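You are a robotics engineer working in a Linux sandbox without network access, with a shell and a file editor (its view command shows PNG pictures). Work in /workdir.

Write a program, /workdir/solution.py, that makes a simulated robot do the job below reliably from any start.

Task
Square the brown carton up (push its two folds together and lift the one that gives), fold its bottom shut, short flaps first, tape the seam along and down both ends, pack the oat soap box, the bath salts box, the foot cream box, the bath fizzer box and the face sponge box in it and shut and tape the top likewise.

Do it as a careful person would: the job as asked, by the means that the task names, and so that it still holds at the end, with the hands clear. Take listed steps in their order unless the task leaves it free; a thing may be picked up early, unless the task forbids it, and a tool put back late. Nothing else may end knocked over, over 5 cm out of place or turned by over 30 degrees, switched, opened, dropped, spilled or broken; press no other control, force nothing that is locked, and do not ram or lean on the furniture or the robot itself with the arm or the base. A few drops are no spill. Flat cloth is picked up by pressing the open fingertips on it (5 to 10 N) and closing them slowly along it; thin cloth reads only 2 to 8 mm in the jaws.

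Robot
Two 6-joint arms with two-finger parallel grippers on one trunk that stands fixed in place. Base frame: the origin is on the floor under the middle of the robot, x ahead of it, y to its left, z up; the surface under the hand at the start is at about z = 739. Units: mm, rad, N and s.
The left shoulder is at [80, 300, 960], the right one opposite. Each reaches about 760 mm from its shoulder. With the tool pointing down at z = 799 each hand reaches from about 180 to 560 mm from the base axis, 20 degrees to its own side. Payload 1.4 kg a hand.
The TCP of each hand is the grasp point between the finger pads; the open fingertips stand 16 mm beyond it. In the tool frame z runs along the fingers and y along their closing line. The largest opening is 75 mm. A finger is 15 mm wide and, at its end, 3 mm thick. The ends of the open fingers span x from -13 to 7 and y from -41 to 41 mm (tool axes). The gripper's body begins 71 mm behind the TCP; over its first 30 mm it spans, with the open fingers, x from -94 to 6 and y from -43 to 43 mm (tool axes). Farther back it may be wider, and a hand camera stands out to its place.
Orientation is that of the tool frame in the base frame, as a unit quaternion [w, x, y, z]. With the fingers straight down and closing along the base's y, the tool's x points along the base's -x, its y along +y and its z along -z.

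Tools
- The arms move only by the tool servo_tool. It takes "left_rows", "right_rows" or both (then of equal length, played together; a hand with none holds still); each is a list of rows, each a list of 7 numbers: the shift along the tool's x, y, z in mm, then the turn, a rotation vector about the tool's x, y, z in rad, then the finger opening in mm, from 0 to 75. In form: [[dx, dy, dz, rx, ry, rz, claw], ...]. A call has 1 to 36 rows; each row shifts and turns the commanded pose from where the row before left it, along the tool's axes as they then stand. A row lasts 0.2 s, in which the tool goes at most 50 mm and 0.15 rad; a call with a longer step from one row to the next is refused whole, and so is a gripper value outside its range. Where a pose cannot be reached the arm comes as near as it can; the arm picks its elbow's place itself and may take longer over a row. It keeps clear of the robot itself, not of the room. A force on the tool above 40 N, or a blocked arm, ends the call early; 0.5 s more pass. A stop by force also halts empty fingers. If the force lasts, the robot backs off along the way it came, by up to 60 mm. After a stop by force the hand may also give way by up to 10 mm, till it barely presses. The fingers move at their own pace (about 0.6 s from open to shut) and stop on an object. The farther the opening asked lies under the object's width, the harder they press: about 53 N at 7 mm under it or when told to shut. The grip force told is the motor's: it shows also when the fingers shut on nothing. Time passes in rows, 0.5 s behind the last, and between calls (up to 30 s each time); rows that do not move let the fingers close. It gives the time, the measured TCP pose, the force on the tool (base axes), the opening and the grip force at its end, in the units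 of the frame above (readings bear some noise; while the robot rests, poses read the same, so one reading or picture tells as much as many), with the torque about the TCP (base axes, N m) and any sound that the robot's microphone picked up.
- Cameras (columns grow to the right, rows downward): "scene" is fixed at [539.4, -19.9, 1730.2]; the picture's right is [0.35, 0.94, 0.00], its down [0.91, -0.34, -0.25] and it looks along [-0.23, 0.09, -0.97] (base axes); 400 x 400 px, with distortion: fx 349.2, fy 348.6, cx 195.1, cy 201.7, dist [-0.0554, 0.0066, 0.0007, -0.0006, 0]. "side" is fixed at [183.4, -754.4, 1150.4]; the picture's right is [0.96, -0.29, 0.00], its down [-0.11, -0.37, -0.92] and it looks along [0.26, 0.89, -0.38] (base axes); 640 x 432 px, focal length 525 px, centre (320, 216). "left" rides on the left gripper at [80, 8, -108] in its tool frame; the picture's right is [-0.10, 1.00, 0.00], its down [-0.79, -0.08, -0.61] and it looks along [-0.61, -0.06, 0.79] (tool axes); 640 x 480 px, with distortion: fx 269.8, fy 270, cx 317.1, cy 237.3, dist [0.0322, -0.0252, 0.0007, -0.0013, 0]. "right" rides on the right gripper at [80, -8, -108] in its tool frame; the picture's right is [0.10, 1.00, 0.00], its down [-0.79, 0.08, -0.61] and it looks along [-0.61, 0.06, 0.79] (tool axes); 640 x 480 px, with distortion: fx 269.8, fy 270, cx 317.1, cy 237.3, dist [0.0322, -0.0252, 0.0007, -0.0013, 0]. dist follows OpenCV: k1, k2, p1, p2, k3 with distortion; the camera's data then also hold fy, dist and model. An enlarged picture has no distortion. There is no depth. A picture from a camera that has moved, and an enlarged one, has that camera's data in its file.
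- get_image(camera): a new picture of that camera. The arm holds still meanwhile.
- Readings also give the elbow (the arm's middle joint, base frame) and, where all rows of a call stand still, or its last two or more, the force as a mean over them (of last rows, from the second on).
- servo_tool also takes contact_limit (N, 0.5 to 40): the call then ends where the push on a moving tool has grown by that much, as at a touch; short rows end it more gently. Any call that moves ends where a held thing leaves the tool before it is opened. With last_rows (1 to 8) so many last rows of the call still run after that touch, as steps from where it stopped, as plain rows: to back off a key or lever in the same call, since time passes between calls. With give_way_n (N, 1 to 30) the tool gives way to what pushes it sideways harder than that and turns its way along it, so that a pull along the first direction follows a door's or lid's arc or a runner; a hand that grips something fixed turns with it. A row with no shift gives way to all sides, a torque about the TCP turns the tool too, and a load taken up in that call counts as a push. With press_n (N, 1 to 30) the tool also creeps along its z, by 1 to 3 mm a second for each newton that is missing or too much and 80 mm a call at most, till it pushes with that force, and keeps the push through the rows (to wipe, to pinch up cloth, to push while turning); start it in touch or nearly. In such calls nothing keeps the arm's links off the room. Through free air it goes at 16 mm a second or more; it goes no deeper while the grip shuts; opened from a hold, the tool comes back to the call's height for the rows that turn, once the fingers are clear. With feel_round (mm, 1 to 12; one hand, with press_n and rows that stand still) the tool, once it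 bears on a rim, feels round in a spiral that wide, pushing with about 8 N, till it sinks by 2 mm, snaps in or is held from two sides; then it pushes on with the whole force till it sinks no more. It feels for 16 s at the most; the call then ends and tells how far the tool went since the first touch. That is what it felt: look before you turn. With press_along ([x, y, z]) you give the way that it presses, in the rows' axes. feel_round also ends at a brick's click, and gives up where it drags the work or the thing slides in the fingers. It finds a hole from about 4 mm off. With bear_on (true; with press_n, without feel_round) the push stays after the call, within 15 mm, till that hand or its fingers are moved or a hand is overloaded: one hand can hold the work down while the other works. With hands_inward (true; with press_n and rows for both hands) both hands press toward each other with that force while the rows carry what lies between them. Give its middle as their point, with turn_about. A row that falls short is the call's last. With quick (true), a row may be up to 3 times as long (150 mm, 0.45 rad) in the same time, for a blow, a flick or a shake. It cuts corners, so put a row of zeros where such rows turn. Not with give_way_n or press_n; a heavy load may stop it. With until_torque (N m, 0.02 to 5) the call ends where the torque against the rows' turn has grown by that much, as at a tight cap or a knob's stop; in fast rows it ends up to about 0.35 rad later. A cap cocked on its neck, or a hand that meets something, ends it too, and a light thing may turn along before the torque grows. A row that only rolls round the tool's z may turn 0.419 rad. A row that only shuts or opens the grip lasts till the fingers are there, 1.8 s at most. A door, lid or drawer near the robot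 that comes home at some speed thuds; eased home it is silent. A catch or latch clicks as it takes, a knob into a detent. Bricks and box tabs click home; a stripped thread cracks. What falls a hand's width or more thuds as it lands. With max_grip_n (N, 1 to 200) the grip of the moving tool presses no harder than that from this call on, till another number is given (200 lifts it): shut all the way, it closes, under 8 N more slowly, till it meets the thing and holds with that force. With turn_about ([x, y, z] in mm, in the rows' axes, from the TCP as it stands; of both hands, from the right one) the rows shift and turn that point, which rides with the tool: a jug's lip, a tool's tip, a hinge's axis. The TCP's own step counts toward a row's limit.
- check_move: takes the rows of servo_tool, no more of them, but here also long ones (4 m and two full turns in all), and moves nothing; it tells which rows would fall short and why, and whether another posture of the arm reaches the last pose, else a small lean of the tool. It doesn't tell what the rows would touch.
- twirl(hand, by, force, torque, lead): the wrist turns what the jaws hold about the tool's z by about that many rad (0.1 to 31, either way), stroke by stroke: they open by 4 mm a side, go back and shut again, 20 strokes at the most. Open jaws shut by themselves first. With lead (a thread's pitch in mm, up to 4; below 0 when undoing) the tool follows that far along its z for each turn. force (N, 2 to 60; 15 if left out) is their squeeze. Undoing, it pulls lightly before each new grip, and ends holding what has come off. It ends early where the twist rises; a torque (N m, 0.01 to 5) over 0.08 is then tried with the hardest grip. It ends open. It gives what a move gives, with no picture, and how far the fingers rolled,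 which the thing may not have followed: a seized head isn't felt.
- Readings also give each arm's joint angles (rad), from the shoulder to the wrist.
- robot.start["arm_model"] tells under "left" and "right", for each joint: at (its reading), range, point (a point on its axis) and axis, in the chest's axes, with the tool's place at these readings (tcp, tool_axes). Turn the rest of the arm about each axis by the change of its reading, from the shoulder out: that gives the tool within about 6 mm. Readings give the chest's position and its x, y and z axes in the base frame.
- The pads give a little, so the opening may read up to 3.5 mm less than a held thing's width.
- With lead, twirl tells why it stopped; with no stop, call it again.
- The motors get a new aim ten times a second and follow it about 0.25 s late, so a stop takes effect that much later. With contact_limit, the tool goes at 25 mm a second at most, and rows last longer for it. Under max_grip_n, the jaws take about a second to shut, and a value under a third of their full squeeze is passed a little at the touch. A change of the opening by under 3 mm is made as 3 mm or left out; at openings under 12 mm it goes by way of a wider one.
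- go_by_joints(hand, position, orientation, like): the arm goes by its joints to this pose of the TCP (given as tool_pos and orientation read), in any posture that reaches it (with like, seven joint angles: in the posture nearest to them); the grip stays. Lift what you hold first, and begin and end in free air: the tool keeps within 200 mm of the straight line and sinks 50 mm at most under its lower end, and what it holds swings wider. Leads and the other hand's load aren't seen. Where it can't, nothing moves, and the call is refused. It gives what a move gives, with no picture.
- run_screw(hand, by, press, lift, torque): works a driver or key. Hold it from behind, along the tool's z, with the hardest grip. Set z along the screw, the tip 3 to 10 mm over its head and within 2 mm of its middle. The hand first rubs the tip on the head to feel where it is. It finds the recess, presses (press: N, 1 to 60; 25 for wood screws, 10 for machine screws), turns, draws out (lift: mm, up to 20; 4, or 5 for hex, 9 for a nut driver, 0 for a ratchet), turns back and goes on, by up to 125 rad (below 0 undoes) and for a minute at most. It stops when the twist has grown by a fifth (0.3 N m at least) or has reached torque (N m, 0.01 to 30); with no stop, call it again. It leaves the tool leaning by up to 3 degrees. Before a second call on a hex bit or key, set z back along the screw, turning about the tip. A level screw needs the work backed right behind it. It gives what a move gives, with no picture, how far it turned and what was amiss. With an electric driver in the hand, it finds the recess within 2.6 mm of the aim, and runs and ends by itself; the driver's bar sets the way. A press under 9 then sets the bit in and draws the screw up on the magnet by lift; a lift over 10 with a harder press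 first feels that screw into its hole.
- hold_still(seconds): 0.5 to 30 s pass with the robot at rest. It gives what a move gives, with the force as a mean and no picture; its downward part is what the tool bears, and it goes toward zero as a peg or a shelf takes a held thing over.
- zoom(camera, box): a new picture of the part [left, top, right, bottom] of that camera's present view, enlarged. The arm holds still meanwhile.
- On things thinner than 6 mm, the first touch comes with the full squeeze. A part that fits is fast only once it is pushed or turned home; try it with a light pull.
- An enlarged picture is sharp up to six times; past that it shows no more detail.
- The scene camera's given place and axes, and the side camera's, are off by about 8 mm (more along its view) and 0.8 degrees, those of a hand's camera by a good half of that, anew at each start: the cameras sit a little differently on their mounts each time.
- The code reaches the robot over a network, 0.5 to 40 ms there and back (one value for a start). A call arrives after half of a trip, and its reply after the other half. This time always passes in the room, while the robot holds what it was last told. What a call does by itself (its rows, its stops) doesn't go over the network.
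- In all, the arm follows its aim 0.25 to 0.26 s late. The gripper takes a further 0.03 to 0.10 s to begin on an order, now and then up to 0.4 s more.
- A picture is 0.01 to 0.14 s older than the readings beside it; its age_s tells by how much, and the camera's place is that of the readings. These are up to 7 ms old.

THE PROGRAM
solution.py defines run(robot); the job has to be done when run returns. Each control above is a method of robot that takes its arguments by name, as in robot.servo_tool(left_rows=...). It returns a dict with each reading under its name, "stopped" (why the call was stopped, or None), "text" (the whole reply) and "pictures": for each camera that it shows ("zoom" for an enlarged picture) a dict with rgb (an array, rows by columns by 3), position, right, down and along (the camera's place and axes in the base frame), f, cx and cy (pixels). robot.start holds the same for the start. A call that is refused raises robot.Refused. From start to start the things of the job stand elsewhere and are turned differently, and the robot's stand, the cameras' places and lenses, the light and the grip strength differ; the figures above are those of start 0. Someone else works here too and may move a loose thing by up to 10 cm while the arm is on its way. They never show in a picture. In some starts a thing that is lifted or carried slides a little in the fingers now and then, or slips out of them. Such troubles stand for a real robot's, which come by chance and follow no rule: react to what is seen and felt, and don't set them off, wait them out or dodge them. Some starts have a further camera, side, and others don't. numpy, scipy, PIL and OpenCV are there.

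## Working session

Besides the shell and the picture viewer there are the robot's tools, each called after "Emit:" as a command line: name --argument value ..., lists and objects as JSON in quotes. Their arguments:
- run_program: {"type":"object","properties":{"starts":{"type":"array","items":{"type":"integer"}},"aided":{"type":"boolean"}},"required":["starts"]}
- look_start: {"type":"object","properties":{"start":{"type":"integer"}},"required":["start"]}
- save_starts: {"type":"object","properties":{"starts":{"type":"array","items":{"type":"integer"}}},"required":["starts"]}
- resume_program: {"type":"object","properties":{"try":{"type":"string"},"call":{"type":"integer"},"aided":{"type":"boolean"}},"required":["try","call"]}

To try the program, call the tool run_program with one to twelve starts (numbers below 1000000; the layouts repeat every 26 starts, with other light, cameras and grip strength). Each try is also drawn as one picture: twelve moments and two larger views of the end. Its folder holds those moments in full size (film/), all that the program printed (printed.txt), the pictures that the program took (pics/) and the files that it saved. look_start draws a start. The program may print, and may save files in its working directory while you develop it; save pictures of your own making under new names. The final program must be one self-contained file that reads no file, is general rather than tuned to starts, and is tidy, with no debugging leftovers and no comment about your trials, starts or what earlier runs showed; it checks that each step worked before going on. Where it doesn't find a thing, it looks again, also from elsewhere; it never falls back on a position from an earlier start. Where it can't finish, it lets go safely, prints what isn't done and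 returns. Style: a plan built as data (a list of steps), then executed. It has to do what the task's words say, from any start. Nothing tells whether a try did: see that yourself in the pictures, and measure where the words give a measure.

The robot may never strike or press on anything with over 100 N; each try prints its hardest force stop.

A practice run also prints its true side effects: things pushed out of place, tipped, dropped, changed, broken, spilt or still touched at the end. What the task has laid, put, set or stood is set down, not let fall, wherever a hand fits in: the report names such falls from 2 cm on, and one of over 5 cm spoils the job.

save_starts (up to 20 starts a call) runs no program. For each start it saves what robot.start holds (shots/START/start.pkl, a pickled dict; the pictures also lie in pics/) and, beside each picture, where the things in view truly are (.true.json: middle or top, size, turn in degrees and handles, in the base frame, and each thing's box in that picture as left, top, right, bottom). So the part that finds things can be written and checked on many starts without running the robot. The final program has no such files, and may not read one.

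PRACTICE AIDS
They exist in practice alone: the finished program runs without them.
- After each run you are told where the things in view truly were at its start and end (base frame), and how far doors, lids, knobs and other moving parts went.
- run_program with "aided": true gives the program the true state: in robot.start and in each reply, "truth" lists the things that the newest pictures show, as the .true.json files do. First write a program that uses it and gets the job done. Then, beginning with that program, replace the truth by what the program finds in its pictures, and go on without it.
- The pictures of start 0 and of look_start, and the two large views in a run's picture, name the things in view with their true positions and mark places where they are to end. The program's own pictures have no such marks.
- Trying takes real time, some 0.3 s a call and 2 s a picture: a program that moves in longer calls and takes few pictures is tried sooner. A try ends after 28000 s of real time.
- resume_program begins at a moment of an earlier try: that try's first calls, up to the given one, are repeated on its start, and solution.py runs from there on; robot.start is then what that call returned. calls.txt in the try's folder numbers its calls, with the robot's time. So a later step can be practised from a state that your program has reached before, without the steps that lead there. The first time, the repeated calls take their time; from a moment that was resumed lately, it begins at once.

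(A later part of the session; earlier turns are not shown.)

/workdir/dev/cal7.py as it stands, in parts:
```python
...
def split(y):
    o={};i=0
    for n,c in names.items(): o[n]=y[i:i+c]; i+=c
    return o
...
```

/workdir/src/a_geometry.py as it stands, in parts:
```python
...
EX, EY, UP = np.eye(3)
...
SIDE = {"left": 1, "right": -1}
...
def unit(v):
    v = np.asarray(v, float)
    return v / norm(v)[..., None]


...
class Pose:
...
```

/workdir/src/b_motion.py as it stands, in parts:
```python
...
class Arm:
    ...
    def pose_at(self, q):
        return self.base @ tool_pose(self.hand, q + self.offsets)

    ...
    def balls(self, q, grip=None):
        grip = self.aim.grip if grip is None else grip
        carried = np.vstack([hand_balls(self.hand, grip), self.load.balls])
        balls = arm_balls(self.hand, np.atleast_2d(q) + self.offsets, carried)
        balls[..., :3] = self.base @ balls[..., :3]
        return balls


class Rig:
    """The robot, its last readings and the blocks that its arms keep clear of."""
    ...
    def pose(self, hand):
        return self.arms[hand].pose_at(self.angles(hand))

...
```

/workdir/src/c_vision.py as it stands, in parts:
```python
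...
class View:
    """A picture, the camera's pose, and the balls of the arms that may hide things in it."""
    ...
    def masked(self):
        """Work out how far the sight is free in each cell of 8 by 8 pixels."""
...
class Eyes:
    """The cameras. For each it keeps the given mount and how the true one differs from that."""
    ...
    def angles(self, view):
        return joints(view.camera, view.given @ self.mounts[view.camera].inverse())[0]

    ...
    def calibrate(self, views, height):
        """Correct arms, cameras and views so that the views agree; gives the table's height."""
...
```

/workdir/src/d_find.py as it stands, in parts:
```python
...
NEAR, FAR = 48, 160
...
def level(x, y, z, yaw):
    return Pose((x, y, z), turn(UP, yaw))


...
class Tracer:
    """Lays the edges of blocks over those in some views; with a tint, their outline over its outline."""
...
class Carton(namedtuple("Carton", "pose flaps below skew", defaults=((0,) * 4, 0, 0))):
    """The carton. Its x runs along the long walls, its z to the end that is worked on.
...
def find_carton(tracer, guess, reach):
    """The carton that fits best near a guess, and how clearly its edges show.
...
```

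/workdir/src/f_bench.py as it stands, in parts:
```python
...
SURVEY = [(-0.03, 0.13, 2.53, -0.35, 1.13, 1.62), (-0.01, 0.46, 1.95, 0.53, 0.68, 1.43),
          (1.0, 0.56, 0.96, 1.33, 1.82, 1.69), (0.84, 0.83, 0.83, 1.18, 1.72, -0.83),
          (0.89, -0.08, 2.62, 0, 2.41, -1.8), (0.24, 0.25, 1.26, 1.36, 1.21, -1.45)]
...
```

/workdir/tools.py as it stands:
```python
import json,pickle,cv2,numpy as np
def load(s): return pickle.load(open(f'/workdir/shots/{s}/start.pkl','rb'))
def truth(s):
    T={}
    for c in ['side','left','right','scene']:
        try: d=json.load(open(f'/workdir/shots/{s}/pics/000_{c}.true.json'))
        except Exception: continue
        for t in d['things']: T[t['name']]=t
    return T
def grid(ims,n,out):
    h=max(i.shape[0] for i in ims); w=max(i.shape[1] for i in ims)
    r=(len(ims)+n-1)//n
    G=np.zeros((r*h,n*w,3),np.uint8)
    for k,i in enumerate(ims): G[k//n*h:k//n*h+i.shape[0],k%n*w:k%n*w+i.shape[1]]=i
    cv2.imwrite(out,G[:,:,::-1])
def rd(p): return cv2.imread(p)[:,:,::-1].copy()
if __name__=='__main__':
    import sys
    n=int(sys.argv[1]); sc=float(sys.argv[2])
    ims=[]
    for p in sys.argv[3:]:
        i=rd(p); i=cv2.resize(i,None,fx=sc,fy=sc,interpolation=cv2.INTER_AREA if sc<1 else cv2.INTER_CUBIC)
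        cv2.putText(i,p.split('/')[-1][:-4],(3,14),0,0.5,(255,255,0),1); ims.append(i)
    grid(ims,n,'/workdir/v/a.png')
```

View /workdir/v/a.png

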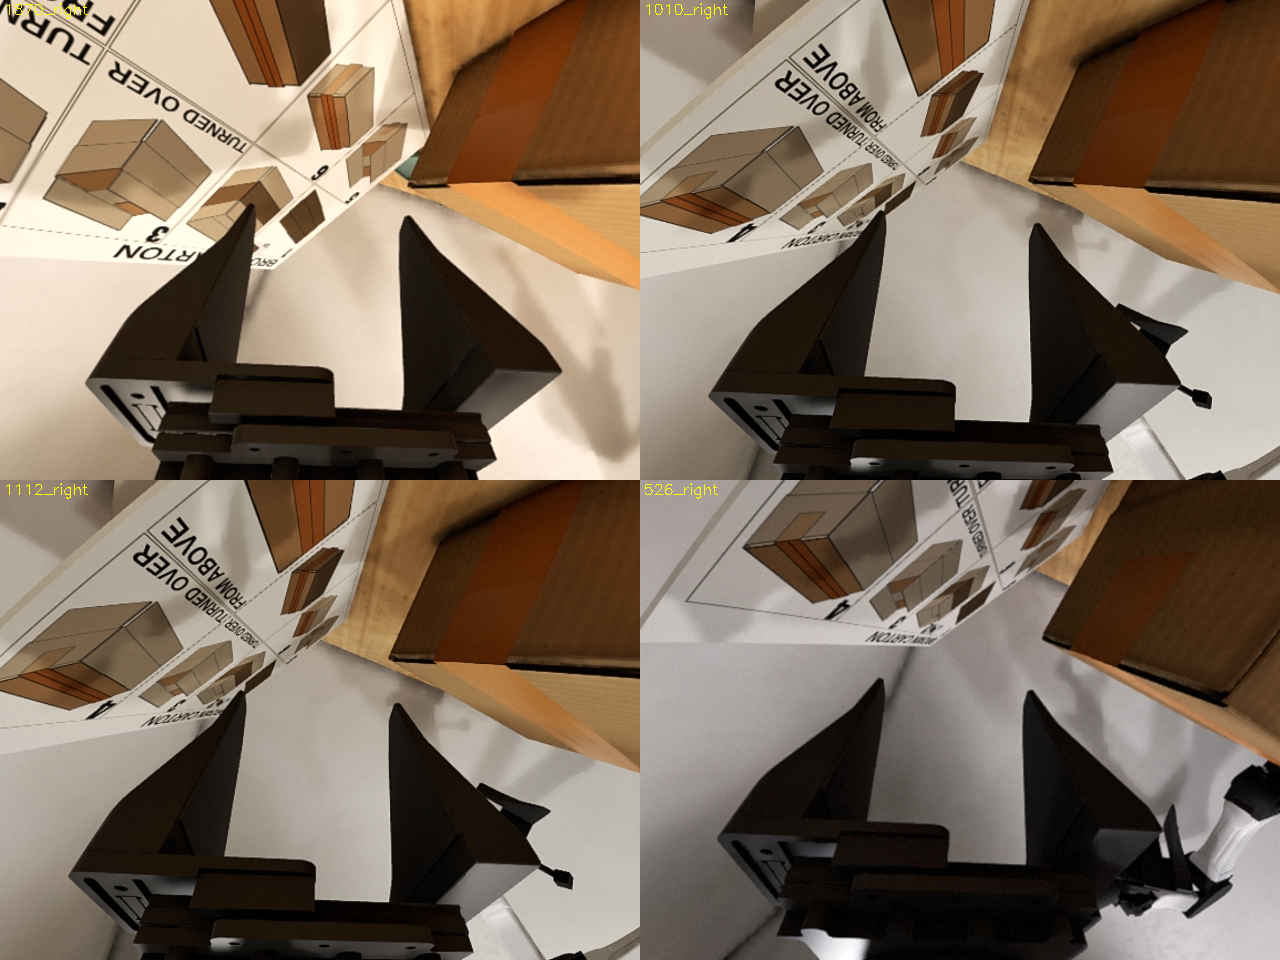

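```bash
cd /workdir && ls dev; sed -n 1,200p src/c_vision.py
```

```text
__pycache__
acts.py
cal1.py
cal2.py
cal3.py
cal4.py
cal5.py
cal6.py
cal7.py
cal8.py
cal9.py
calall.py
cam.py
ceval.py
col.py
col2.py
cset.py
cshow.py
d1018.py
dbg.py
design.py
devjob.py
dry.py
dry2.py
dry3.py
dstep.py
e1.py
ed.py
ends.py
errq.py
exp.py
f1.py
f10.py
f2.py
f3.py
f4.py
f5.py
f6.py
f7.py
f8.py
f9.py
g1.py
g2.py
g3.py
g4.py
g5.py
gset.py
gtest.py
gun.py
h147.py
htest.py
htest2.py
inv.py
kin.py
lay.py
leadspy.py
lib.py
mkpk.py
ov.py
park0.py
park1.py
pic.py
plan.py
pnp.py
s1.py
s133.py
s133b.py
s133c.py
s133d.py
s133e.py
s133f.py
s149.py
s149b.py
s2.py
s3.py
s4.py
s5.py
s6.py
s7.py
sets.py
slstat.py
st.py
stand.py
stand2.py
t.py
t1.py
t107.py
t114.py
t115.py
t119.py
t126.py
t2.py
t3.py
t4.py
t5.py
t6.py
t7.py
tab1.py
tear.py
tear2.py
tear3.py
tgun.py
tpk.py
tpk2.py
vw.py
xhold.py
xroll.py
from b_motion import *

# ---------------------------------------------------------------- pictures


class View:
    """A picture, the camera's pose, and the balls of the arms that may hide things in it."""

    def __init__(self, camera, picture, balls):
        self.camera = camera
        self.rgb = np.asarray(picture["rgb"], np.uint8)
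        self.given = self.pose = Pose(picture["position"], axes(picture["along"], picture["right"]))
        self.focal = vec(picture["f"], picture.get("fy", picture["f"]))
        self.centre = vec(picture["cx"], picture["cy"])
        self.distortion = vec(*picture.get("dist", np.zeros(5)))
        self.size = vec(*self.rgb.shape[1::-1])
        self.balls, self.free = balls, None

    def masked(self):
        """Work out how far the sight is free in each cell of 8 by 8 pixels."""
        grid = np.mgrid[4:self.size[0]:8, 4:self.size[1]:8].T
        centres, radii = self.pose.inverse() @ self.balls[:, :3], self.balls[:, 3] + 7
        along = self.rays(grid.reshape(-1, 2)) @ centres.T
        hit = (norm(centres) ** 2 - along ** 2 < radii ** 2) & (along > radii)
        self.free = np.where(hit, along, 1e5).min(1).reshape(grid.shape[:2])
        return self

    def rays(self, pixels):
        """Unit rays in the camera's axes."""
        flat = ((pixels - self.centre) / self.focal)[:, None]
        flat = cv2.undistortPoints(flat, np.eye(3), self.distortion)[:, 0]
        return unit(np.column_stack([flat, np.ones(len(flat))]))

    def pixels(self, points):
        x, y, z = np.moveaxis(self.pose.inverse() @ points, -1, 0)
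        x, y = x / np.maximum(z, 1), y / np.maximum(z, 1)
        k1, k2, p1, p2, k3 = self.distortion
        r2 = np.minimum(x * x + y * y, 3)
        gain = 1 + r2 * (k1 + r2 * (k2 + r2 * k3)) + np.clip(2 * p1 * y + 2 * p2 * x, -0.1, 0.1)
        return np.stack([x * gain + p2 * r2, y * gain + p1 * r2], -1) * self.focal + self.centre

    def sees(self, points):
        pixels = self.pixels(points)
        cell = (np.clip(pixels, 0, self.size - 5) // 8).astype(int)
        inside = ((pixels > 2) & (pixels < self.size - 3)).all(-1)
        return inside & (norm(points - self.pose.p) < self.free[cell[..., 1], cell[..., 0]])

    def colours(self, points):
        return sample(self.rgb, self.pixels(points))


def sample(image, pixels):
    """The image's values at an array of (column, row)."""
    shape = pixels.shape[:-1]
    flat = np.resize(np.clip(pixels, -9, 9999), (int(np.prod(shape)) // 1000 + 1, 1000, 2))
    values = cv2.remap(image, flat.astype(np.float32), None, cv2.INTER_LINEAR,
                       borderMode=cv2.BORDER_REPLICATE)
    return values.reshape(-1, *image.shape[2:])[:int(np.prod(shape))].reshape(shape + image.shape[2:])


def ground(low, high, z, step):
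    """A level grid of points."""
    x, y = np.mgrid[low[0]:high[0]:step, low[1]:high[1]:step]
    return np.dstack([x, y, np.full(x.shape, z)])


# ---------------------------------------------------------------- calibration

def features(view, height):
    """Rays and descriptors of the marks in a picture, and in its likeness from straight above."""
    sift = cv2.SIFT_create(2000, contrastThreshold=0.008, edgeThreshold=8)
    grid = ground((150, -650), (850, 650), height, 1.25)
    seen = cv2.erode(view.sees(grid).astype(np.uint8), np.ones((9, 9)))
    clear = np.kron(view.free > 2000, np.ones((8, 8))).astype(np.uint8)
    pixels, descriptors = [np.zeros((0, 2))], [np.zeros((0, 128), np.float32)]
    for image, mask in ((view.rgb, clear), (view.colours(grid), seen)):
        keys, found = sift.detectAndCompute(cv2.cvtColor(image, cv2.COLOR_RGB2GRAY), mask)
        if keys:
            at = np.array([key.pt for key in keys]) - 0.25
            pixels.append(at if mask is clear else view.pixels(sample(grid, at)))
            descriptors.append(np.sqrt(found / found.sum(1, keepdims=True)))
    return view.rays(np.vstack(pixels)), np.vstack(descriptors)


def matches(views, height):
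    """Marks seen in two views: both views' numbers and both rays."""
    found = [features(view, height) for view in views]
    pairs = []
    for i, j in itertools.combinations(range(len(views)), 2):
        (rays_i, marks_i), (rays_j, marks_j) = found[i], found[j]
        base = views[j].pose.p - views[i].pose.p
        if norm(base) < 40:
            continue
        alike = marks_i @ marks_j.T
        a = np.flatnonzero(alike.argmax(0)[alike.argmax(1)] == np.arange(len(alike)))
        b = alike[a].argmax(1)
        second = np.where(rays_j[b] @ rays_j.T < cos(1), alike[a], 0).max(1)
        skew = np.cross(rays_i[a] @ views[i].pose.R.T, rays_j[b] @ views[j].pose.R.T) @ unit(base)
        good = (1 - alike[a, b] < 0.6 * (1 - second)) & (np.abs(skew) < 0.2)
        a, b = rays_i[a[good]], rays_j[b[good]]
        pairs.append((np.full(len(a), i), np.full(len(a), j), a, b))
    return [np.concatenate(part) for part in zip(*pairs)]


def adjust(errors, spread, scales, x=None):
    """Robust least squares for numbers that are expected to lie within their spread of zero."""
    x = np.zeros(len(spread)) if x is None else x
    steps = np.diag(spread)[spread > 0]
    for scale in scales:
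        e = errors(x)
        slopes = np.array([errors(x + 0.001 * step) - e for step in steps]) / 0.001
        weighted = slopes / (1 + (e / scale) ** 2) ** 2 / scale ** 2
        x = x - np.linalg.solve(weighted @ slopes.T + np.eye(len(steps)),
                                weighted @ e + x[spread > 0] / spread[spread > 0]) @ steps
    return x


def nudge(numbers):
    return Pose(numbers[:3], cv2.Rodrigues(numbers[3:])[0])


class Eyes:
    """The cameras. For each it keeps the given mount and how the true one differs from that."""

    HOME = vec(0, 0.3, 1.58, 1.26, 1.57, 0)

    def __init__(self, rig):
        self.rig = rig
        first = {c: self.view(c, rig.robot.start["pictures"][c]) for c in ("scene", *SIDE)}
        self.scene = first["scene"]
        self.mounts = {h: rig.read_pose(h).inverse() @ first[h].given for h in SIDE}
        self.slips = {c: Pose() for c in first}

    def view(self, camera, picture):
        rig = self.rig
        balls = [arm.balls(rig.angles(h), round(rig.width(h)))[0] for h, arm in rig.arms.items()]
        return View(camera, picture, np.vstack(balls))

    def angles(self, view):
        return joints(view.camera, view.given @ self.mounts[view.camera].inverse())[0]

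    def look(self, camera, at=None, span=400):
        """A new view; with a point to look at, an enlarged one about so many mm wide."""
        if at is None:
            picture = self.rig.robot.get_image(camera=camera)["pictures"][camera]
        else:
            half = int(min(span / 2 * self.scene.focal[0] / norm(at - self.scene.pose.p),
                           *self.scene.size / 2))
            u, v = np.clip(self.scene.pixels(at), half, self.scene.size - half).astype(int).tolist()
            box = [u - half, v - half, u + half, v + half]
            picture = self.rig.robot.zoom(camera=camera, box=box)["pictures"]["zoom"]
        view = self.view(camera, picture)
        if camera in SIDE:
            view.pose = self.rig.arms[camera].pose_at(self.angles(view)) @ self.mounts[camera]
        view.pose = view.pose @ self.slips[camera]
        return view.masked()

    def peer(self, hand, target, distance, slants=(0, 35), near=(), normal=UP, aside=0):
        """Point a hand's camera at or beside a target, if possible within a range of slants from its normal."""
        mount = self.mounts[hand]

        def over(R, least, most):
            sight = R @ mount.R @ unit((aside, -0.35, 1))
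            place = target - sight * distance - R @ mount.p
            if cos(most) <= -sight @ normal <= cos(least) and place[0] > 190:
                return {hand: [Aim(Pose(place, R), 75, ZERO, near)]}

        for limits in (slants, (0, 65)):
            if paths := self.rig.best(over, [(R, *limits) for R in TURNS], least=0.05)[2]:
                return self.rig.travel(hand, paths[hand][0])
        self.rig.park(hand)

    def watch(self, target, span=460, hands=SIDE):
        """Views of a place from the scene camera and, from beside its sight, the empty hands."""
        way = self.scene.pose.p - target
        sight = Block(Pose(target + way / 2, axes(way, EX)), vec(span / 3, span / 3, norm(way) / 2))
        hands = [h for h in hands if not self.rig.arms[h].load.weight]
        for h in sorted(hands, key=lambda h: norm(self.rig.pose(h).p - target)):
            self.peer(h, target, span, (30, 65), [sight])
        return [self.look("scene", target, span), *map(self.look, hands)]

    def overlook(self, target):
        """Views of a place from straight over it, and from the nearer hand's resting place."""
        hand = "left" if target[1] > 0 else "right"
        self.peer(hand, target, 330, (0, 25))
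        views = [self.look(hand)]
        self.rig.park(hand)
        return [*views, self.look(hand), self.look("scene", target)]

    def calibrate(self, views, height):
        """Correct arms, cameras and views so that the views agree; gives the table's height."""
        i, j, rays_i, rays_j = matches(views, height)
        angles = [self.angles(v) if v.camera in SIDE else None for v in views]
        spread = np.concatenate([[12], [4, 4, 8] + [0.008] * 3, [2.5, 2.5, 5, 0.004, 0.004, 0.004] * 2,
                                 [0.008, 0.012, 0.025, 0.06, 0.03, 0.06] * 2, ([3] * 3 + [0.01] * 3) * 2,
                                 [0.002] * 6 * len(views)])

        def unpack(x):
            parts = x[1:].reshape(-1, 6)
            self.slips = dict(zip(("scene", *SIDE), map(nudge, parts[:3])))
```

```bash
cd /workdir && sed -n 330,452p src/d_find.py; cat runs/133_start219/pics/1020_right.json
```

```text
    def foot(self):
        """How far it reaches from its middle to the end that is not worked on."""
        return 53 if self.below else 126

    @property
    def flat(self):
        """The pose that the lying carton would have if it were pressed flat."""
        return self.pose @ lying(Pose(), 90 - self.skew).pose.inverse()

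    @property
    def is_flat(self):
        return self.skew == 90

    @property
    def is_upright(self):
        return self.pose.R[2, 2] > 0.9

    @property
    def is_shut(self):
        return min(self.flaps[1::2]) > 80

    def at(self, pose):
        """The carton at a pose; once it has stood, it takes the end to the robot's left for its +x."""
        if pose.R[1, 0] > 0 or not (self.below or self.is_upright):
            return self._replace(pose=pose)
        return self._replace(pose=pose @ level(0, 0, 0, 180), flaps=self.flaps[2:] + self.flaps[:2])

    def moved(self, move):
        """The carton shifted along x and y, and turned."""
        return self._replace(pose=Pose(self.pose.p + (*move[:2], 0), turn(UP, move[2]) @ self.pose.R))

    def course(self, last, steps):
        return [self._replace(pose=self.pose.toward(last, t)) for t in np.linspace(0, 1, steps + 1)]

    def bent(self, k, angle):
        return self._replace(flaps=(*self.flaps[:k], angle, *self.flaps[k + 1:]))

    def bounds(self):
        low, high = self.foot, 54 + 72 * cos(min(90, *np.abs(self.flaps)))
        half = vec(114 + 72 * sin(self.skew) ** 2, 4 + 75 * cos(self.skew), (high + low) / 2)
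        return Block(self.pose @ Pose(UP * (high - low) / 2), half)

    def panels(self):
        """Four walls, four flaps at the end that is worked on, four at the other."""
        short = turn(UP, -self.skew)
        sides = [Pose(112 * EX, short), level(*short @ EY * 77, 90)]
        sides = [self.pose @ level(0, 0, 0, yaw) @ side for yaw in (0, 180) for side in sides]
        halves = [vec(0, 77, 47), vec(0, 112, 51)] * 2
        panels = list(map(Block, sides, halves))
        for s, angles in ((1, self.flaps), (-1, [self.below] * 4)):
            for side, half, angle in zip(sides, halves, angles):
                hinge = side @ Pose(s * half[2] * UP, turn(EY, -s * angle))
                panels.append(Block(hinge @ Pose(s * 37.5 * UP), vec(0, half[1] - 3, 37.5)))
        return panels


def lying(flat, angle):
    """The flat carton, opened till its short walls stand at an angle."""
    return Carton(flat @ Pose((75 * cos(angle) - 75, 0, 72 * sin(angle)), axes(-EY, -EX)), skew=90 - angle)


def find_carton(tracer, guess, reach):
    """The carton that fits best near a guess, and how clearly its edges show.

    A wide search allows for more skew, and for a foot that rests on something.
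    """
    def merit(carton):
        return (tracer.support(carton.panels()) - 0.3).sum()

    def flap_merit(k, angle):
        panels = carton.bent(k, angle).panels()
        pose, half = panels[4 + k]
        return tracer.cut_edge(Block(pose @ Pose(half * UP), half * EY), panels) - abs(angle - guess.flaps[k]) / 40

    def refined(carton, tilt=0):
        def changed(x):
            pose = Pose(carton.pose.p + x[:3], Rotation.from_rotvec(np.radians(x[3:6])).as_matrix() @ carton.pose.R)
            return Carton(pose, tuple(carton.flaps + x[7:]), carton.below, carton.skew + x[6])
        spreads = [8, 8, 2 * tilt, tilt, tilt, 5, 3] + 4 * [0 if carton.is_shut else 3]
        return changed(tracer.refine(lambda x: changed(x).panels(), spreads))

    wide = reach > NEAR
    yaws = range(-(reach // 12) * 4, reach // 3 + 1, 4)
    if guess.is_flat:
        pose, support = tracer.locate(flat_shape, guess.flat, reach, yaws, 8)
        return lying(pose, 0), min(support + 0.03, tracer.support(flat_shape(pose), [1, 2]).mean() + 0.08)

    def searched(rough, *span):
        poses = tracer.search(lambda pose: rough._replace(pose=pose).panels(), rough.pose, *span)
        return [rough._replace(pose=pose) for pose in poses]

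    carton = max(map(refined, searched(guess, reach, yaws, 8)), key=merit)
    if guess.is_upright and not guess.below and guess.flaps[1] < 30:
        skewed = [searched(carton._replace(skew=skew), 32, (-2, 2), 4, 1)[0] for skew in range(-21, 29, 7)]
        carton = max(carton, refined(max(skewed, key=merit)), key=merit)
    if guess.is_upright and not guess.is_shut:
        for k in (1, 3, 0, 2)[:4 if max(guess.flaps[1::2]) < 30 else 2]:
            angles = carton.flaps[k], *range(-21, 64 if k % 2 else 94, 3)
            carton = carton.bent(k, max(angles, key=functools.partial(flap_merit, k)))
        carton = refined(carton)
    return carton, tracer.support((refined(carton, 3) if wide else carton).panels()).mean()


def bare_spots(sightings):
    """The number of places along the seam and down both ends that are seen to have no tape.

    A sighting is a view with the carton as found in it.
    The tape is redder than the card beside it, or brighter where it glares.
    """
    seam = [(x, 0, 2) for x in range(-100, 101, 20)] + [(x, 0, -z) for x in (-114, 114) for z in (16, 30)]
    contrasts = np.full(len(seam), np.nan)
    for view, carton in sightings:
        normals = np.array([UP if z > 0 else np.sign(x) * EX for x, _, z in seam]) @ carton.pose.R.T
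        points = carton.top @ (np.array(seam)[:, None] + np.outer((-12, 12, -45, 45), EY))
        colours = sample(cv2.blur(tones(view, 10), (3, 3)), view.pixels(points))
        red, _, blue = (colours[:, :2] - colours[:, 2:].mean(1, keepdims=True)).T
        shown = view.sees(points).all(1) & ((unit(view.pose.p - points[:, 0]) * normals).sum(1) > 0.35)
        contrasts[shown] = np.fmax(contrasts, np.maximum(red - blue, red).min(0))[shown]
    bare_spots.contrasts = contrasts  # DEV
    return (contrasts < 0.1).sum()
{"position": [509.5, -356.2, 889.9], "right": [-0.73, 0.5485, -0.4077], "down": [-0.3664, 0.1895, 0.9109], "along": [0.5769, 0.8144, 0.0626], "f": 269.8, "cx": 317.1, "cy": 237.3, "fy": 270.0, "dist": [0.0322, -0.0252, 0.0007, -0.0013, 0], "model": "radial", "age_s": 0.048}
```

```bash
cd /workdir && cat dev/ends.py; cat dev/vw.py | head -60; grep -n "^def tones" -A10 src/*.py; grep -n "^NEAR\|NEAR," src/*.py | head -5; grep -n "def top" -A4 src/d_find.py
```

```text
"""the right-hand pictures of the carton watches after the turn-over"""
import sys,glob,os,re,json,numpy as np,cv2
out=[]
for r in sorted(glob.glob('/workdir/runs/%s_start*'%sys.argv[1])):
    P={int(os.path.basename(f).split('_')[0]):f for f in glob.glob(r+'/pics/*.png')}
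    W=[k for k in sorted(P) if 'zoom' in P[k] and 'left' in P.get(k+1,'') and 'right' in P.get(k+2,'')]
    gaps=np.diff(W); late=[i for i in range(len(gaps)) if W[i]>440 and sum('left' in P.get(k,'') for k in range(W[i]+3,W[i+1]))>=3]
    k=W[late[0]]; im=cv2.imread(P[k+2])[20:270,170:470]; im=cv2.resize(im,None,fx=1.3,fy=1.3)
    im=(255*(im/255.)**0.7).astype(np.uint8); cv2.putText(im,r[-3:]+' #%d'%k,(4,16),0,.55,(0,255,255),2); out.append(im)
cv2.imwrite('/workdir/v/a.png',np.vstack([np.hstack(out[i:i+4]) for i in range(0,12,4)]))
from st import *
def allviews(run):
    L=[]
    with open('/workdir/runs/%s/views.pkl'%run,'rb') as f:
        while 1:
            try: L.append(pickle.load(f))
            except EOFError: return L
def sheet(ims,ncol=3,k=.6,f='/workdir/v/a.png'):
    ims=[cv2.resize(np.ascontiguousarray(i).astype(np.uint8),(int(640*k),int(480*k))) for i in ims]; ims+=[ims[0]*0]*(-len(ims)%ncol)
    cv2.imwrite(f,np.vstack([np.hstack(ims[i:i+ncol]) for i in range(0,len(ims),ncol)])[:,:,::-1])
src/d_find.py:23:def tones(view, dark=4):
src/d_find.py-24-    return np.log(cv2.GaussianBlur(view.rgb.astype(np.float32), None, 0.8) + dark)
src/d_find.py-25-
src/d_find.py-26-
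src/d_find.py-27-@functools.lru_cache(maxsize=32)
src/d_find.py-28-def likeness(view, tint):
src/d_find.py-29-    """How clearly each pixel has a colour of the palette; the colour cast is judged by the wood."""
src/d_find.py-30-    red, green, blue = cv2.split(tones(view, 25))
src/d_find.py-31-    colour, wood = red - green + 1j * (blue - green), 0.25 - 0.38j
src/d_find.py-32-    woody = colour[np.abs(colour / wood - 1) < 0.25] / wood
src/d_find.py-33-    if len(woody) > colour.size / 10:
src/c_vision.py:56:    values = cv2.remap(image, flat.astype(np.float32), None, cv2.INTER_LINEAR,
src/d_find.py:7:NEAR, FAR = 48, 160
326:    def top(self):
327-        return self.pose @ Pose(51 * UP)
328-
329-    @property
330-    def foot(self):
```

```bash
cd /workdir && cat dev/st.py | head -30; sed -n 200,260p src/c_vision.py; grep -n "def survey" -A32 src/g_job.py; grep -n "def see_carton" -A32 src/*.py
```

```text
import sys,os; os.environ['DRY']='1'; sys.path.insert(0,'/workdir/dev')
from dry3 import *
def state(run,k=-1):
    """a dry job from a saved state of a run"""
    key,b,T=records('/workdir/runs/%s/state3.pkl'%run)[k]; d=Dry(int(run.split('start')[1])); d.saved=pickle.loads(b); r=d.saved['rig'].reading; j=DryJob(d); j.rig.reading=r; j.T=T; return j
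import json
from f3 import draw,crop
def view(j,run,name):
    """a calibrated view of a run's picture (only its own hand is masked)"""
    f='/workdir/runs/%s/pics/%s'%(run,name); d=json.load(open(f+'.json')); d=d.get('camera',d); d['rgb']=tools.rd(f+'.png'); c=name.split('_')[1].replace('zoom','scene'); e=j.eyes
    v=View(c,d,np.array([[0,0,-5000,1.]]))
    if c in SIDE: q=e.angles(v); v.pose=j.rig.arms[c].pose_at(q)@e.mounts[c]; v.balls=j.rig.arms[c].balls(q,70)[0]
    v.pose=v.pose@e.slips[c]; return v.masked()
            self.slips = dict(zip(("scene", *SIDE), map(nudge, parts[:3])))
            for (h, arm), offsets, base in zip(self.rig.arms.items(), parts[3:5], parts[5:7]):
                home, bent = forward(h, [self.HOME, self.HOME + offsets])[0]
                arm.offsets, arm.base = offsets, Pose(home) @ nudge(base) @ Pose(-bent)
                arm.reach = REACH - 0.8 * max(0, home[0] - bent[0])
            for view, q, play in zip(views, angles, parts[7:]):
                c = view.camera
                pose = view.given if q is None else self.rig.arms[c].pose_at(q + play) @ self.mounts[c]
                view.pose = pose @ self.slips[c]
            return np.array([v.pose.p for v in views]), np.array([v.pose.R for v in views])

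        def meet(x):
            """How far (pixels) each pair of rays is from meeting, and from doing so on the table."""
            p, R = unpack(x)
            a, b = np.einsum("nij,nj->ni", R[i], rays_i), np.einsum("nij,nj->ni", R[j], rays_j)
            normal, by_a, by_b = np.cross(a, b), np.cross(p[j] - p[i], a), np.cross(p[j] - p[i], b)
            far_a, far_b = ((by * normal).sum(1) / norm(normal) ** 2 for by in (by_b, by_a))
            points = (p[i] + far_a[:, None] * a + p[j] + far_b[:, None] * b) / 2
            return (400 * (by_a * b).sum(1) / np.hypot(norm(by_a), norm(by_b)),
                    400 * (points[:, 2] - height - x[0]) * norm(normal) / np.hypot(far_a, far_b), points)

        x = adjust(lambda x: meet(x)[0], spread * (np.arange(len(spread)) < 43), (60, 30, 15, 8, 4, 3))
        x = adjust(lambda x: meet(x)[0], spread, (4, 2, 1.5), x)
        apart, _, points = meet(x)
        good = np.abs(apart) < 1.5
        level = good & (np.abs(points[:, 2] - height) < 35)
        if level.sum() < 100:
            raise Failed("the cameras find too few marks in common")
        x[0] = np.percentile(points[level, 2], 25) - height
        used = np.concatenate([good, level])
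        x = adjust(lambda x: np.concatenate(meet(x)[:2])[used], spread, (1.5, 1, 1, 1), x)
        unpack(x)
        self.x = x  # DEV
        for h, arm in self.rig.arms.items():
            arm.aim = arm.aim._replace(pose=arm.pose_at(joints(h, arm.command)[0]))
        self.scene.pose = self.scene.given @ self.slips["scene"]
        return height + x[0]
src/f_bench.py:189:    def see_carton(self, views=None):
src/f_bench.py-190-        """Find the carton in whichever of the guessed states fits best."""
src/f_bench.py-191-        def find(views, reach):
src/f_bench.py-192-            tracer = Tracer(views)
src/f_bench.py-193-            for yaw in (0, 90, -90, 180) if reach == FAR and self.guesses[0].below else [0]:
src/f_bench.py-194-                fits = [find_carton(tracer, guess.moved((0, 0, yaw)), reach) for guess in self.guesses]
src/f_bench.py-195-                carton, support = max(fits, key=lambda fit: fit[1])
src/f_bench.py-196-                self.supports = [fit[1] for fit in fits]  # DEV
src/f_bench.py-197-                if support > 0.48:
src/f_bench.py-198-                    return carton.at(carton.pose) if yaw else carton
src/f_bench.py-199-        self.expect(self.seek("carton", find, self.guesses[0].pose.p, views))
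src/f_bench.py-200-
src/f_bench.py-201-    def expect(self, carton, *others):
src/f_bench.py-202-        self.carton, self.guesses = carton, [carton, *others]
src/f_bench.py-203-        self.rig.blocks["carton"], self.rig.panels = carton.bounds(), carton.panels()[:8]
src/f_bench.py-204-
src/f_bench.py-205-    def rate(self, ways, ignore=(), **limits):
src/f_bench.py-206-        """The ease of the best of some ways, its option and its paths."""
src/f_bench.py-207-        arm = self.rig.arms["right"]
src/f_bench.py-208-        held, arm.load = arm.load, ways.load
src/f_bench.py-209-        best = self.rig.best(ways.make, ways.options, ("carton", "other arm", *ignore), **limits)
src/f_bench.py-210-        arm.load = held
src/f_bench.py-211-        return best
src/f_bench.py-212-
src/f_bench.py-213-    def choose(self, purpose, ways, ignore=(), enough=EASY + 0.1, least=-0.15):
src/f_bench.py-214-        """The option and the paths of the best of some ways."""
src/f_bench.py-215-        ease, option, paths = self.rate(ways, ignore, least=least, enough=enough)
src/f_bench.py-216-        self.note(purpose, ease=ease, option=option)  # DEV
src/f_bench.py-217-        if not paths:
src/f_bench.py-218-            raise Failed("the arms have no room for " + purpose)
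src/f_bench.py-219-        self.chosen = [option]
src/f_bench.py-220-        return option, paths
src/f_bench.py-221-
```

```bash
cd /workdir && grep -n "def survey" -A50 src/f_bench.py | head -90; sed -n 1,60p dev/dry3.py | cut -c1-200; ls runs/133_start219 runs/131_start114
```

```text
42:    def survey(self):
43-        rig, eyes, height = self.rig, self.eyes, 739
44-        rig.blocks = {"table": Block(Pose((900, 0, 750)), vec(750, 1200, 80)),
45-                      "leaflet": Block(Pose((800, 0, 850)), vec(240, 900, 400)),
46-                      "wall": Block(Pose((400, 580, 1000)), vec(900, 200, 900))}
47-        rig.park("right", "left")
48-        views = [eyes.look("scene", vec(520, y, height), 560) for y in (-330, 0, 330)]
49-        more = []
50-        for h, target in (("left", vec(470, 330, height)), ("right", vec(430, -520, height))):
51-            for q in SURVEY:
52-                rig.travel(h, Aim(tool_pose(h, q), 75))
53-                more.append(eyes.look(h))
54-            eyes.peer(h, target, 390)
55-            views.append(eyes.look(h))
56-            rig.park(h)
57-            views.append(eyes.look(h))
58-        self.height = eyes.calibrate(views + more, height)
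59-        self.note("survey", views=views + more)  # DEV
60-        self.table = table = find_table(views + more, self.height)
61-        rig.blocks = {"table": table, "leaflet": find_leaflet(views, table),
62-                      "wall": Block(table.pose @ Pose((0, table.half[1] + 200, 0)), vec(1500, 200, 1500))}
63-        self.take_inventory(views)
64-
65-    def take_inventory(self, views):
66-        blocks, table = self.rig.blocks, self.table
67-        self.gun = table.pose @ Pose(table.half * (0, -0.8, 1))
68-        self.see_gun(views)
69-        close = self.eyes.overlook(self.gun @ HEEL)
70-        self.see_gun(views + close)
71-        self.gun_home = self.gun
72-        blocks["tape tray"] = find_tray(views + close, (170, 335, 12), self.gun @ Pose((-140, 50, -29)))
73-        spots = [spot(views, name, table, 22, 30, self.screens()) for name in GIFTS]
74-        places = [place for place, amount in spots if amount > 0.3]
75-        middle = np.median(places or [table.pose @ (table.half * (-0.5, 0.6, 1)) + 22 * UP], 0)
76-        close = self.eyes.watch(middle, hands=["left"])
77-        blocks["gift tray"] = tray = find_tray(views + close, (190, 280, 12), Pose(middle - 16 * UP))
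78-        for name in GIFTS:
79-            blocks[name] = Block(tray.pose, GIFTS[name] / 2)
80-            self.see_gift(name, views + close)
81-        x, y, _ = (tray.pose.p + self.gun @ HANDLE) / 2
82-        self.guesses = [lying(level(x, y, self.height + 7, heading(self.gun @ HUB - tray.pose.p)), 0)]
83-        self.see_carton(views)
84-
85-    def trays(self):
86-        return [block for name, block in self.rig.blocks.items() if name.endswith("tray")]
87-
88-    def screens(self):
89-        return [block for name, block in self.rig.blocks.items()
90-                if name in ("leaflet", "tape gun", "handle", "carton")]
91-
92-    def seek(self, what, find, place, views):
"""dry3.py STARTS(comma) step step ...: offline run from a calibrated survey"""
import sys,os; os.environ['DRY']='1'; sys.path[:0]=['/workdir/dev','/workdir','/workdir/src']
from devjob import *
import tools,traceback
import g_job
g_job.bare_spots=lambda *a:0; g_job.bare_spots.contrasts=0
class Refused(Exception): pass
class Dry:
    Refused=Refused
    def __init__(s,n): s.S=s.start=tools.load(n%26); s.t=0; s.saved=None; s.seen=set()
    def rep(s,**k):
        r=dict(s.S,text='clock:',pictures={},clock=s.t,stopped=None); r.update(k)
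        for h,a in s.rig.arms.items():
            P=tool_pose(h,a.joints()); q=Rotation.from_matrix(P.R).as_quat(); F=a.aim.force
            r[h+'_tool_pos']=list(P.p); r[h+'_orientation']=[q[3],*q[:3]]; r[h+'_width']=max(a.aim.grip,22 if a.load.weight else 3); r[h+'_force']=list(-F)
        return r
    def servo_tool(s,max_grip_n=None,**k):
        s.t+=.2*max(len(v) for v in k.values())+.5
        for h,a in s.rig.arms.items():
            m=a.solve(a.aim.pose)[1]; B=[k for k,b in [*enumerate(ROBOT_BLOCKS),*s.rig.blocks.items()] if k not in('gift tray','carton','table','tape gun','handle',*GIFTS) and block_gap(a.balls(a.join
            w=(h,*[f.lineno for f in traceback.extract_stack() if 'g_job' in f.filename])
            if h+'_rows' in k and (m<.01 or B) and w not in s.seen: print('  !',w,'margin %.2f'%m,B); s.seen.add(w)
        if max_grip_n:
            h=list(k)[0][:-5]; a=s.rig.arms[h].aim; B=[b for n,b in s.rig.blocks.items() if n in GIFTS and norm(b.pose.p-a.pose.p)<40]
            if not B and a.grip==0: return s.rep()|{h+'_width':22}
            if B and a.grip==0: return s.rep()|{h+'_width':2*B[0].half[np.abs(a.pose.R[:,1]@B[0].pose.R).argmax()]}
        return s.rep()
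    def hold_still(s,seconds): s.t+=seconds; return s.rep()
    def go_by_joints(s,**k): return s.rep()
    def get_image(s,camera): return s.rep(pictures={camera:s.S['pictures'][camera]})
    def zoom(s,camera,box): return s.rep(pictures={'zoom':s.S['pictures'][camera]})
class DryJob(Dev):
    rnd=None
    def noise(s,mm,deg): return vec(*s.rnd.normal(0,(mm,mm,deg))) if s.rnd else ZERO
    def carry(s,*a): Job.carry(s,*a); s.stir=3
    def set_down(s,hand,pose):
        name=s.rig.arms[hand].load.names[0]; Job.set_down(s,hand,pose); x,y,a=s.noise(5,1.5); s.mark(name,pose@level(x,y,0,a))
    def see_gun(s,views=None): s.mark('tape gun',s.gun)
    def see_gift(s,name,views=None): pass
    def see_load(s,*a): return True
    def roll(s,*a): return Job.roll(s,*a) or 1
    def see_packed(s,n,box,views=None): s.packed[n]=Block(Pose((0,50*SLOTS[n].side,-25)),GIFTS[n]/2); s.rig.blocks.pop(n,0)
    def see_carton(s,views=None): views or s.eyes.watch(s.carton.pose.p); k=getattr(s,'stir',1); s.stir=1; s.expect(s.carton.moved(s.noise(1.7*k,.5*k)))
def world(n):
    f='/workdir/cal/w%d.pkl'%n
    if not os.path.exists(f) and n>12:
        d=pickle.loads(records(sorted(glob.glob('/workdir/runs/*_start%d/state3.pkl'%n))[-1])[1][1]); B=d['rig'].blocks
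        V=records(sorted(glob.glob('/workdir/runs/*_start%d/views.pkl'%n))[-1])[0]; B['table']=d['table']=tb=find_table(V[1],d['height']); B['wall']=Block(tb.pose@Pose((0,tb.half[1]+200,0)),vec(1500,2
        pickle.dump((B,dict(table=tb,height=d['height'],gun=d['gun'],gun_home=d['gun'],gifts={k:B[k].pose for k in GIFTS},flat=d['carton'].flat)),open(f,'wb'))
    if not os.path.exists(f):
        if n<13: V,T,e,z,m=pickle.load(open('/workdir/cal/%d.pkl'%n,'rb'))
        else:
            S=tools.load(n); T=tools.truth(n); z=T['brown carton']['foot_top_z'][0]; rg=Rig(Dry(n)); bl=np.vstack([a.balls(a.joints())[0] for a in rg.arms.values()]); V=[View(c,S['pictures'][c],bl).ma
        tb=find_table(V,z); P=lambda k:level(*T[k]['centre'],T[k]['yaw'])
        B={'table':tb,'leaflet':find_leaflet(V[1:4]+V[10:12]+V[18:],tb),'wall':Block(tb.pose@Pose((0,tb.half[1]+200,0)),vec(1500,200,1500))}
        for k in ('gift tray','tape tray'): B[k]=Block(P(k),vec(*T[k]['size'])/2)
        G=T['red tape gun']; gun=level(*G['handles'][0],G['yaw'])@Pose((233,-33,0))
        pickle.dump((B,dict(table=tb,height=z,gun=gun,gun_home=gun,gifts={k:P(k) for k in GIFTS},flat=P('brown carton')@Pose((75,0,z+7-T['brown carton']['centre'][2])))),open(f,'wb'))
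    return pickle.load(open(f,'rb'))
def restand(n):
runs/131_start114:
calls.txt
film
film.png
log.txt
pics
printed.txt
solution.py
state3.pkl
views.pkl

runs/133_start219:
calls.txt
film
film.png
pics
printed.txt
solution.py
```

Emit:
save_starts --starts '[212,213,214,215,216,217,218,219,220,221,222,223]'

```text
shots/212: start.pkl, pics/000_scene.true.json, pics/000_right.true.json, pics/000_left.true.json, pics/000_side.true.json
shots/213: start.pkl, pics/000_scene.true.json, pics/000_right.true.json, pics/000_left.true.json, pics/000_side.true.json
shots/214: start.pkl, pics/000_scene.true.json, pics/000_right.true.json, pics/000_left.true.json, pics/000_side.true.json
shots/215: start.pkl, pics/000_scene.true.json, pics/000_right.true.json, pics/000_left.true.json, pics/000_side.true.json
shots/216: start.pkl, pics/000_scene.true.json, pics/000_right.true.json, pics/000_left.true.json, pics/000_side.true.json
shots/217: start.pkl, pics/000_scene.true.json, pics/000_right.true.json, pics/000_left.true.json, pics/000_side.true.json
shots/218: start.pkl, pics/000_scene.true.json, pics/000_right.true.json, pics/000_left.true.json, pics/000_side.true.json
shots/219: start.pkl, pics/000_scene.true.json, pics/000_right.true.json, pics/000_left.true.json, pics/000_side.true.json
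shots/220: start.pkl, pics/000_scene.true.json, pics/000_right.true.json, pics/000_left.true.json, pics/000_side.true.json
shots/221: start.pkl, pics/000_scene.true.json, pics/000_right.true.json, pics/000_left.true.json, pics/000_side.true.json
shots/222: start.pkl, pics/000_scene.true.json, pics/000_right.true.json, pics/000_left.true.json, pics/000_side.true.json
shots/223: start.pkl, pics/000_scene.true.json, pics/000_right.true.json, pics/000_left.true.json, pics/000_side.true.json
```

```bash
cd /workdir && grep -n "def load" -A6 tools.py; grep -n "def draw" -A14 dev/f3.py | cut -c1-220; grep -n "    def tape" -A62 src/g_job.py; sed -n 312,324p src/d_find.py
```

```text
2:def load(s): return pickle.load(open(f'/workdir/shots/{s}/start.pkl','rb'))
3-def truth(s):
4-    T={}
5-    for c in ['side','left','right','scene']:
6-        try: d=json.load(open(f'/workdir/shots/{s}/pics/000_{c}.true.json'))
7-        except Exception: continue
8-        for t in d['things']: T[t['name']]=t
5:def draw(v,blocks,im=None,k=1,col=(0,255,255)):
6-    im=cv2.resize(v.rgb,None,fx=k,fy=k,interpolation=cv2.INTER_CUBIC) if im is None else im; E=stretches(blocks)
7-    for a,b in (v.pixels(E[in_sight(v,E.mean(1),blocks)])+.5)*k-.5: cv2.line(im,tuple(np.int32((a*.8+b*.2)*16)),tuple(np.int32((b*.8+a*.2)*16)),col,1,cv2.LINE_AA,4)
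8-    return im
9-def crop(v,blocks,size=320,pad=12):
10-    P=v.pixels(stretches(blocks)).reshape(-1,2); c=(P.min(0)+P.max(0))/2; h=np.ptp(P,axis=0).max()/2+pad; k=min(5,size/2/h)
11-    return cv2.getRectSubPix(draw(v,blocks,k=k),(size,size),tuple(map(float,c*k)))
12-if __name__=='__main__':
13-  ims=[]
14-  for s in map(int,sys.argv[1:]):
15-    V,T,e,z,m=pickle.load(open('cal/%d.pkl'%s,'rb')); t0=time.time()
16-    tb=find_table(V,z); o='%d table %d %s %.1fs'%(s,heading(tb.pose.R[:,0]),2*tb.half[:2],time.time()-t0)
17-    for n,g in GIFTS.items():
18-        p,l=spot(V,g.tint,tb,7+g.size[2]/2,30)
19-        P,q=Tracer(V[1:],g.tint).locate(solid(g.size),Pose(p),42,range(0,180,10))
538:    def tape(self):
539-        self.bring(tapings)
540-        rig, top = self.rig, self.carton.top
541-
542-        def gun_at(place):
543-            return gun_aim(top, place, rig.arms["right"].load.grasp)
544-
545-        steady = steadying(top, *self.choose("steadying the carton", steadyings(self.carton)[1])[0])
546-        self.turn_gun()
547-        self.take("tape gun", "right", TAPING_GRASP)
548-        self.hold()
549-        self.aside = 0
550-        self.guesses = [self.carton._replace(flaps=(90, angle) * 2) for angle in (90, 45)]
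551-        rig.travel("right", gun_at(READY))
552-        self.lay_strip(STRIP[0])
553-        rig.move({"right": gun_at((-134, 42, 5))}, 10)
554-        self.lay_strip(STRIP[1])
555-        rig.shift("left", 60 * UP, speed=12)
556-        rig.travel("left", steady["left"][0])
557-        self.lay_strip(STRIP[2])
558-        rig.move({"right": gun_at((150, 24, 56))}, 10)
559-        lag = rig.steer("left", steady["left"][1:], 10)
560-        self.note("steady", option=lag @ top.R)  # DEV
561-        self.lay_strip(STRIP[3])
562-        heard = len(rig.sounds)
563-        for more in (0, 25, 50, 75):
564-            if "snap" not in rig.sounds[heard:]:
565-                rig.move({"right": shifted([gun_at(TEAR)], top.R @ (0, more, more))}, 15)
566-        self.note("cut", option=rig.sounds[heard:], snap=None)  # DEV
567-        rig.move({"left": steady["left"][1::-1]}, 12)
568-        self.set_down("right", self.gun)
569-        self.check_tape()
570-        self.expect(self.carton._replace(flaps=(90,) * 4))
571-
572-    def check_tape(self):
573-        """Look at the seam and its near end, and then round the corner at its far end."""
574-        views = self.eyes.watch(self.carton.pose.p)
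575-        self.see_carton(views)
576-        sightings, top = [(view, self.carton) for view in views], self.carton.top
577-        self.eyes.peer("right", top @ vec(-114, 0, -25), 190, (0, 58), normal=-top.R[:, 0], aside=0.6)
578-        view = self.eyes.look("right")
579-        carton, support = find_carton(Tracer([view]), self.carton, NEAR)
580-        self.note("end", views=[view], option=(support, carton.pose.p - self.carton.pose.p))  # DEV
581-        if support > 0.48:
582-            sightings.append((view, carton))
583-        bare = bare_spots(sightings)
584-        self.note("tape", option=100 * bare_spots.contrasts)  # DEV
585-        if bare:
586-            raise Failed("the tape is missing in %d places" % bare)
587-
588-    # ------------------------------------------------------------ packing
589-
590-    def make_ready(self, enough=0.15):
591-        """Move the open carton to where the packing hand reaches into it."""
592-        self.bring(placings, enough=enough)
593-
594-    def packings(self, name):
595-        box, hand, slot, base = self.rig.blocks[name], PACKER, SLOTS[name], self.base(name)
596-
597-        def whole(lean, tilt, facing, yaw, entry):
598-            half = np.abs(turn(UP, facing) @ box.half)
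599-            picked = self.pickings(name, box.pose, hand, gift_grasp(box.half, slot, facing, tilt))
600-            return {hand: picked[hand][::2] + placing(self.carton, half, slot, base, lean, tilt, yaw, entry)[hand]}
def flat_shape(flat):
    """The flat carton and the two slots between its upper flaps."""
    slots = [Block(flat @ Pose((-35, s * 88, 4)), 37 * EY) for s in (-1, 1)]
    return [Block(flat, vec(186, 126, 4))] + slots


class Carton(namedtuple("Carton", "pose flaps below skew", defaults=((0,) * 4, 0, 0))):
    """The carton. Its x runs along the long walls, its z to the end that is worked on.

    The flaps there go round from +x (short, long, short, long), in degrees inward;
    below is the angle of those at the other end, and skew how far it is from square.
    """
```

```bash
cd /workdir && cat > dev/end1.py <<'EOF'
"""collect the tape-check views of an unaided run, with a calibration made anew"""
import sys; sys.path[:0]=['/workdir','/workdir/src']
from g_job import *
import tools,json,glob,os,pickle
class R:
    def __init__(s,n): s.start=tools.load(n)
def one(run,n):
    d='/workdir/runs/%s_start%d/pics/'%(run,n); rig=Rig(R(n)); e=Eyes(rig)
    P={int(os.path.basename(f).split('_')[0]):f[:-4] for f in glob.glob(d+'*.png')}
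    def view(k):
        j=json.load(open(P[k]+'.json')); j=j.get('camera',j); j['rgb']=tools.rd(P[k]+'.png'); c=P[k].split('_')[-1].replace('zoom','scene')
        v=View(c,j,np.array([[0,0,-5000,1.]])); v.k=k
        if c in SIDE: q=e.angles(v); v.pose=rig.arms[c].pose_at(q)@e.mounts[c]; v.balls=rig.arms[c].balls(q,75)[0]
        v.pose=v.pose@e.slips[c]; return v.masked()
    K=sorted(P)[1:]; m=len(SURVEY)+2; L,Rr=K[3:3+m],K[3+m:3+2*m]
    z=e.calibrate([view(k) for k in K[:3]+L[-2:]+Rr[-2:]+L[:-2]+Rr[:-2]],739)
    kinds=''.join(P[k].split('_')[-1][0] for k in K); out=[]
    for i in range(len(K)):
        if kinds[i-5:i+4]=='rrrrzzlrr' and K[i+3]-K[i+2]<=4 and K[i]>350:
            V=[view(k) for k in K[i:i+4]]; v=V[3]; t=v.pose@(190*unit((.6,-.35,1)))
            fits=[find_carton(Tracer(V[:3]),Carton(level(*t[:2],z+53+72*top,yaw)@Pose(114*EX),(90,)*4,90*(1-top)),NEAR) for top in (0,1) if abs(t[2]-(z+80+72*top))<36 for yaw in (20,45,70,95)]
            if not fits: continue
            c,s=max(fits,key=lambda f:f[1]); print(n,K[i],c.pose.p.round(),round(s,2),flush=True); out.append((n,V,c))
    pickle.dump(out,open('/workdir/cal/end%s_%d.pkl'%(run,n),'wb'))
for n in sys.argv[2:]: one(sys.argv[1],int(n))
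EOF
(timeout 550 python3 dev/end1.py 133 219 214 223 212 213 > /tmp/e1 2>&1 &) ; timeout 550 python3 dev/end1.py 133 215 216 217 218 220 221 222 > /tmp/e2 2>&1; sleep 5; cat /tmp/e1 /tmp/e2
```

```text
219 415 [576. -63. 861.] 0.26
219 1016 [627. -47. 789.] 0.24
219 1121 [579. -43. 789.] 0.25
219 1226 [ 628. -131.  789.] 0.25
219 1332 [ 625. -126.  789.] 0.24
219 1438 [ 631. -134.  789.] 0.24
219 1540 [ 624. -125.  789.] 0.24
219 1649 [ 622. -123.  789.] 0.24
219 1759 [568. -59. 789.] 0.25
219 1866 [ 625. -126.  789.] 0.25
214 402 [ 694. -157.  864.] 0.27
214 1006 [ 446. -236.  792.] 0.36
214 1108 [ 446. -234.  792.] 0.41
223 522 [562.  41. 862.] 0.29
223 631 [575.  36. 862.] 0.29
223 1080 [ 464. -110.  790.] 0.31
212 421 [ 392. -210.  873.] 0.56
212 1066 [604.   6. 801.] 0.27
213 458 [622.  82. 869.] 0.27
213 992 [621.  16. 797.] 0.27
215 400 [523.  60. 869.] 0.23
215 907 [ 626. -137.  797.] 0.25
216 406 [614.  57. 864.] 0.26
216 876 [691.  49. 792.] 0.24
217 404 [582. -53. 869.] 0.29
217 1025 [ 456. -135.  797.] 0.33
218 429 [581.  77. 857.] 0.21
218 941 [582.  72. 785.] 0.2
220 419 [ 509. -129.  864.] 0.25
220 891 [ 565. -163.  792.] 0.29
221 423 [566. -16. 862.] 0.26
221 886 [637.  23. 790.] 0.31
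222 432 [629. -59. 869.] 0.24
222 1053 [ 573. -181.  797.] 0.28
```

```bash
cd /workdir && sed -i 's/for yaw in (20,45,70,95)/for yaw in (115,138,160)/' dev/end1.py; (timeout 550 python3 dev/end1.py 133 219 214 223 212 > /tmp/e1 2>&1 &) ; timeout 550 python3 dev/end1.py 133 213 215 216 217 218 220 221 222 > /tmp/e2 2>&1; sleep 3; cat /tmp/e1 /tmp/e2
```

```text
219 415 [ 463. -146.  861.] 0.57
219 1016 [481. -96. 789.] 0.62
219 1121 [481. -95. 789.] 0.61
219 1226 [480. -95. 789.] 0.61
219 1332 [480. -95. 789.] 0.61
219 1438 [480. -94. 789.] 0.61
219 1540 [480. -95. 789.] 0.62
219 1649 [480. -95. 789.] 0.61
219 1759 [481. -95. 789.] 0.61
219 1866 [481. -95. 789.] 0.62
214 402 [ 469. -144.  864.] 0.6
214 1006 [ 443. -229.  792.] 0.58
214 1108 [ 444. -230.  792.] 0.58
223 522 [468. -68. 862.] 0.6
223 631 [467. -68. 862.] 0.6
223 1080 [ 462. -109.  790.] 0.6
212 421 [ 391. -210.  873.] 0.58
212 1066 [451. -18. 801.] 0.62
213 458 [501. -14. 869.] 0.59
213 992 [519. -21. 797.] 0.55
215 400 [473. -39. 869.] 0.56
215 907 [ 483. -108.  797.] 0.6
216 406 [480.   9. 864.] 0.6
216 876 [526.  -4. 792.] 0.61
217 404 [ 469. -141.  869.] 0.55
217 1025 [ 443. -137.  797.] 0.59
218 429 [477.  52. 857.] 0.57
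218 941 [530.  46. 785.] 0.58
220 419 [ 466. -122.  864.] 0.56
220 891 [467. -97. 792.] 0.61
221 423 [498.  -7. 862.] 0.58
221 886 [522. -58. 790.] 0.6
222 432 [ 458. -105.  869.] 0.57
222 1053 [ 473. -115.  797.] 0.62
```

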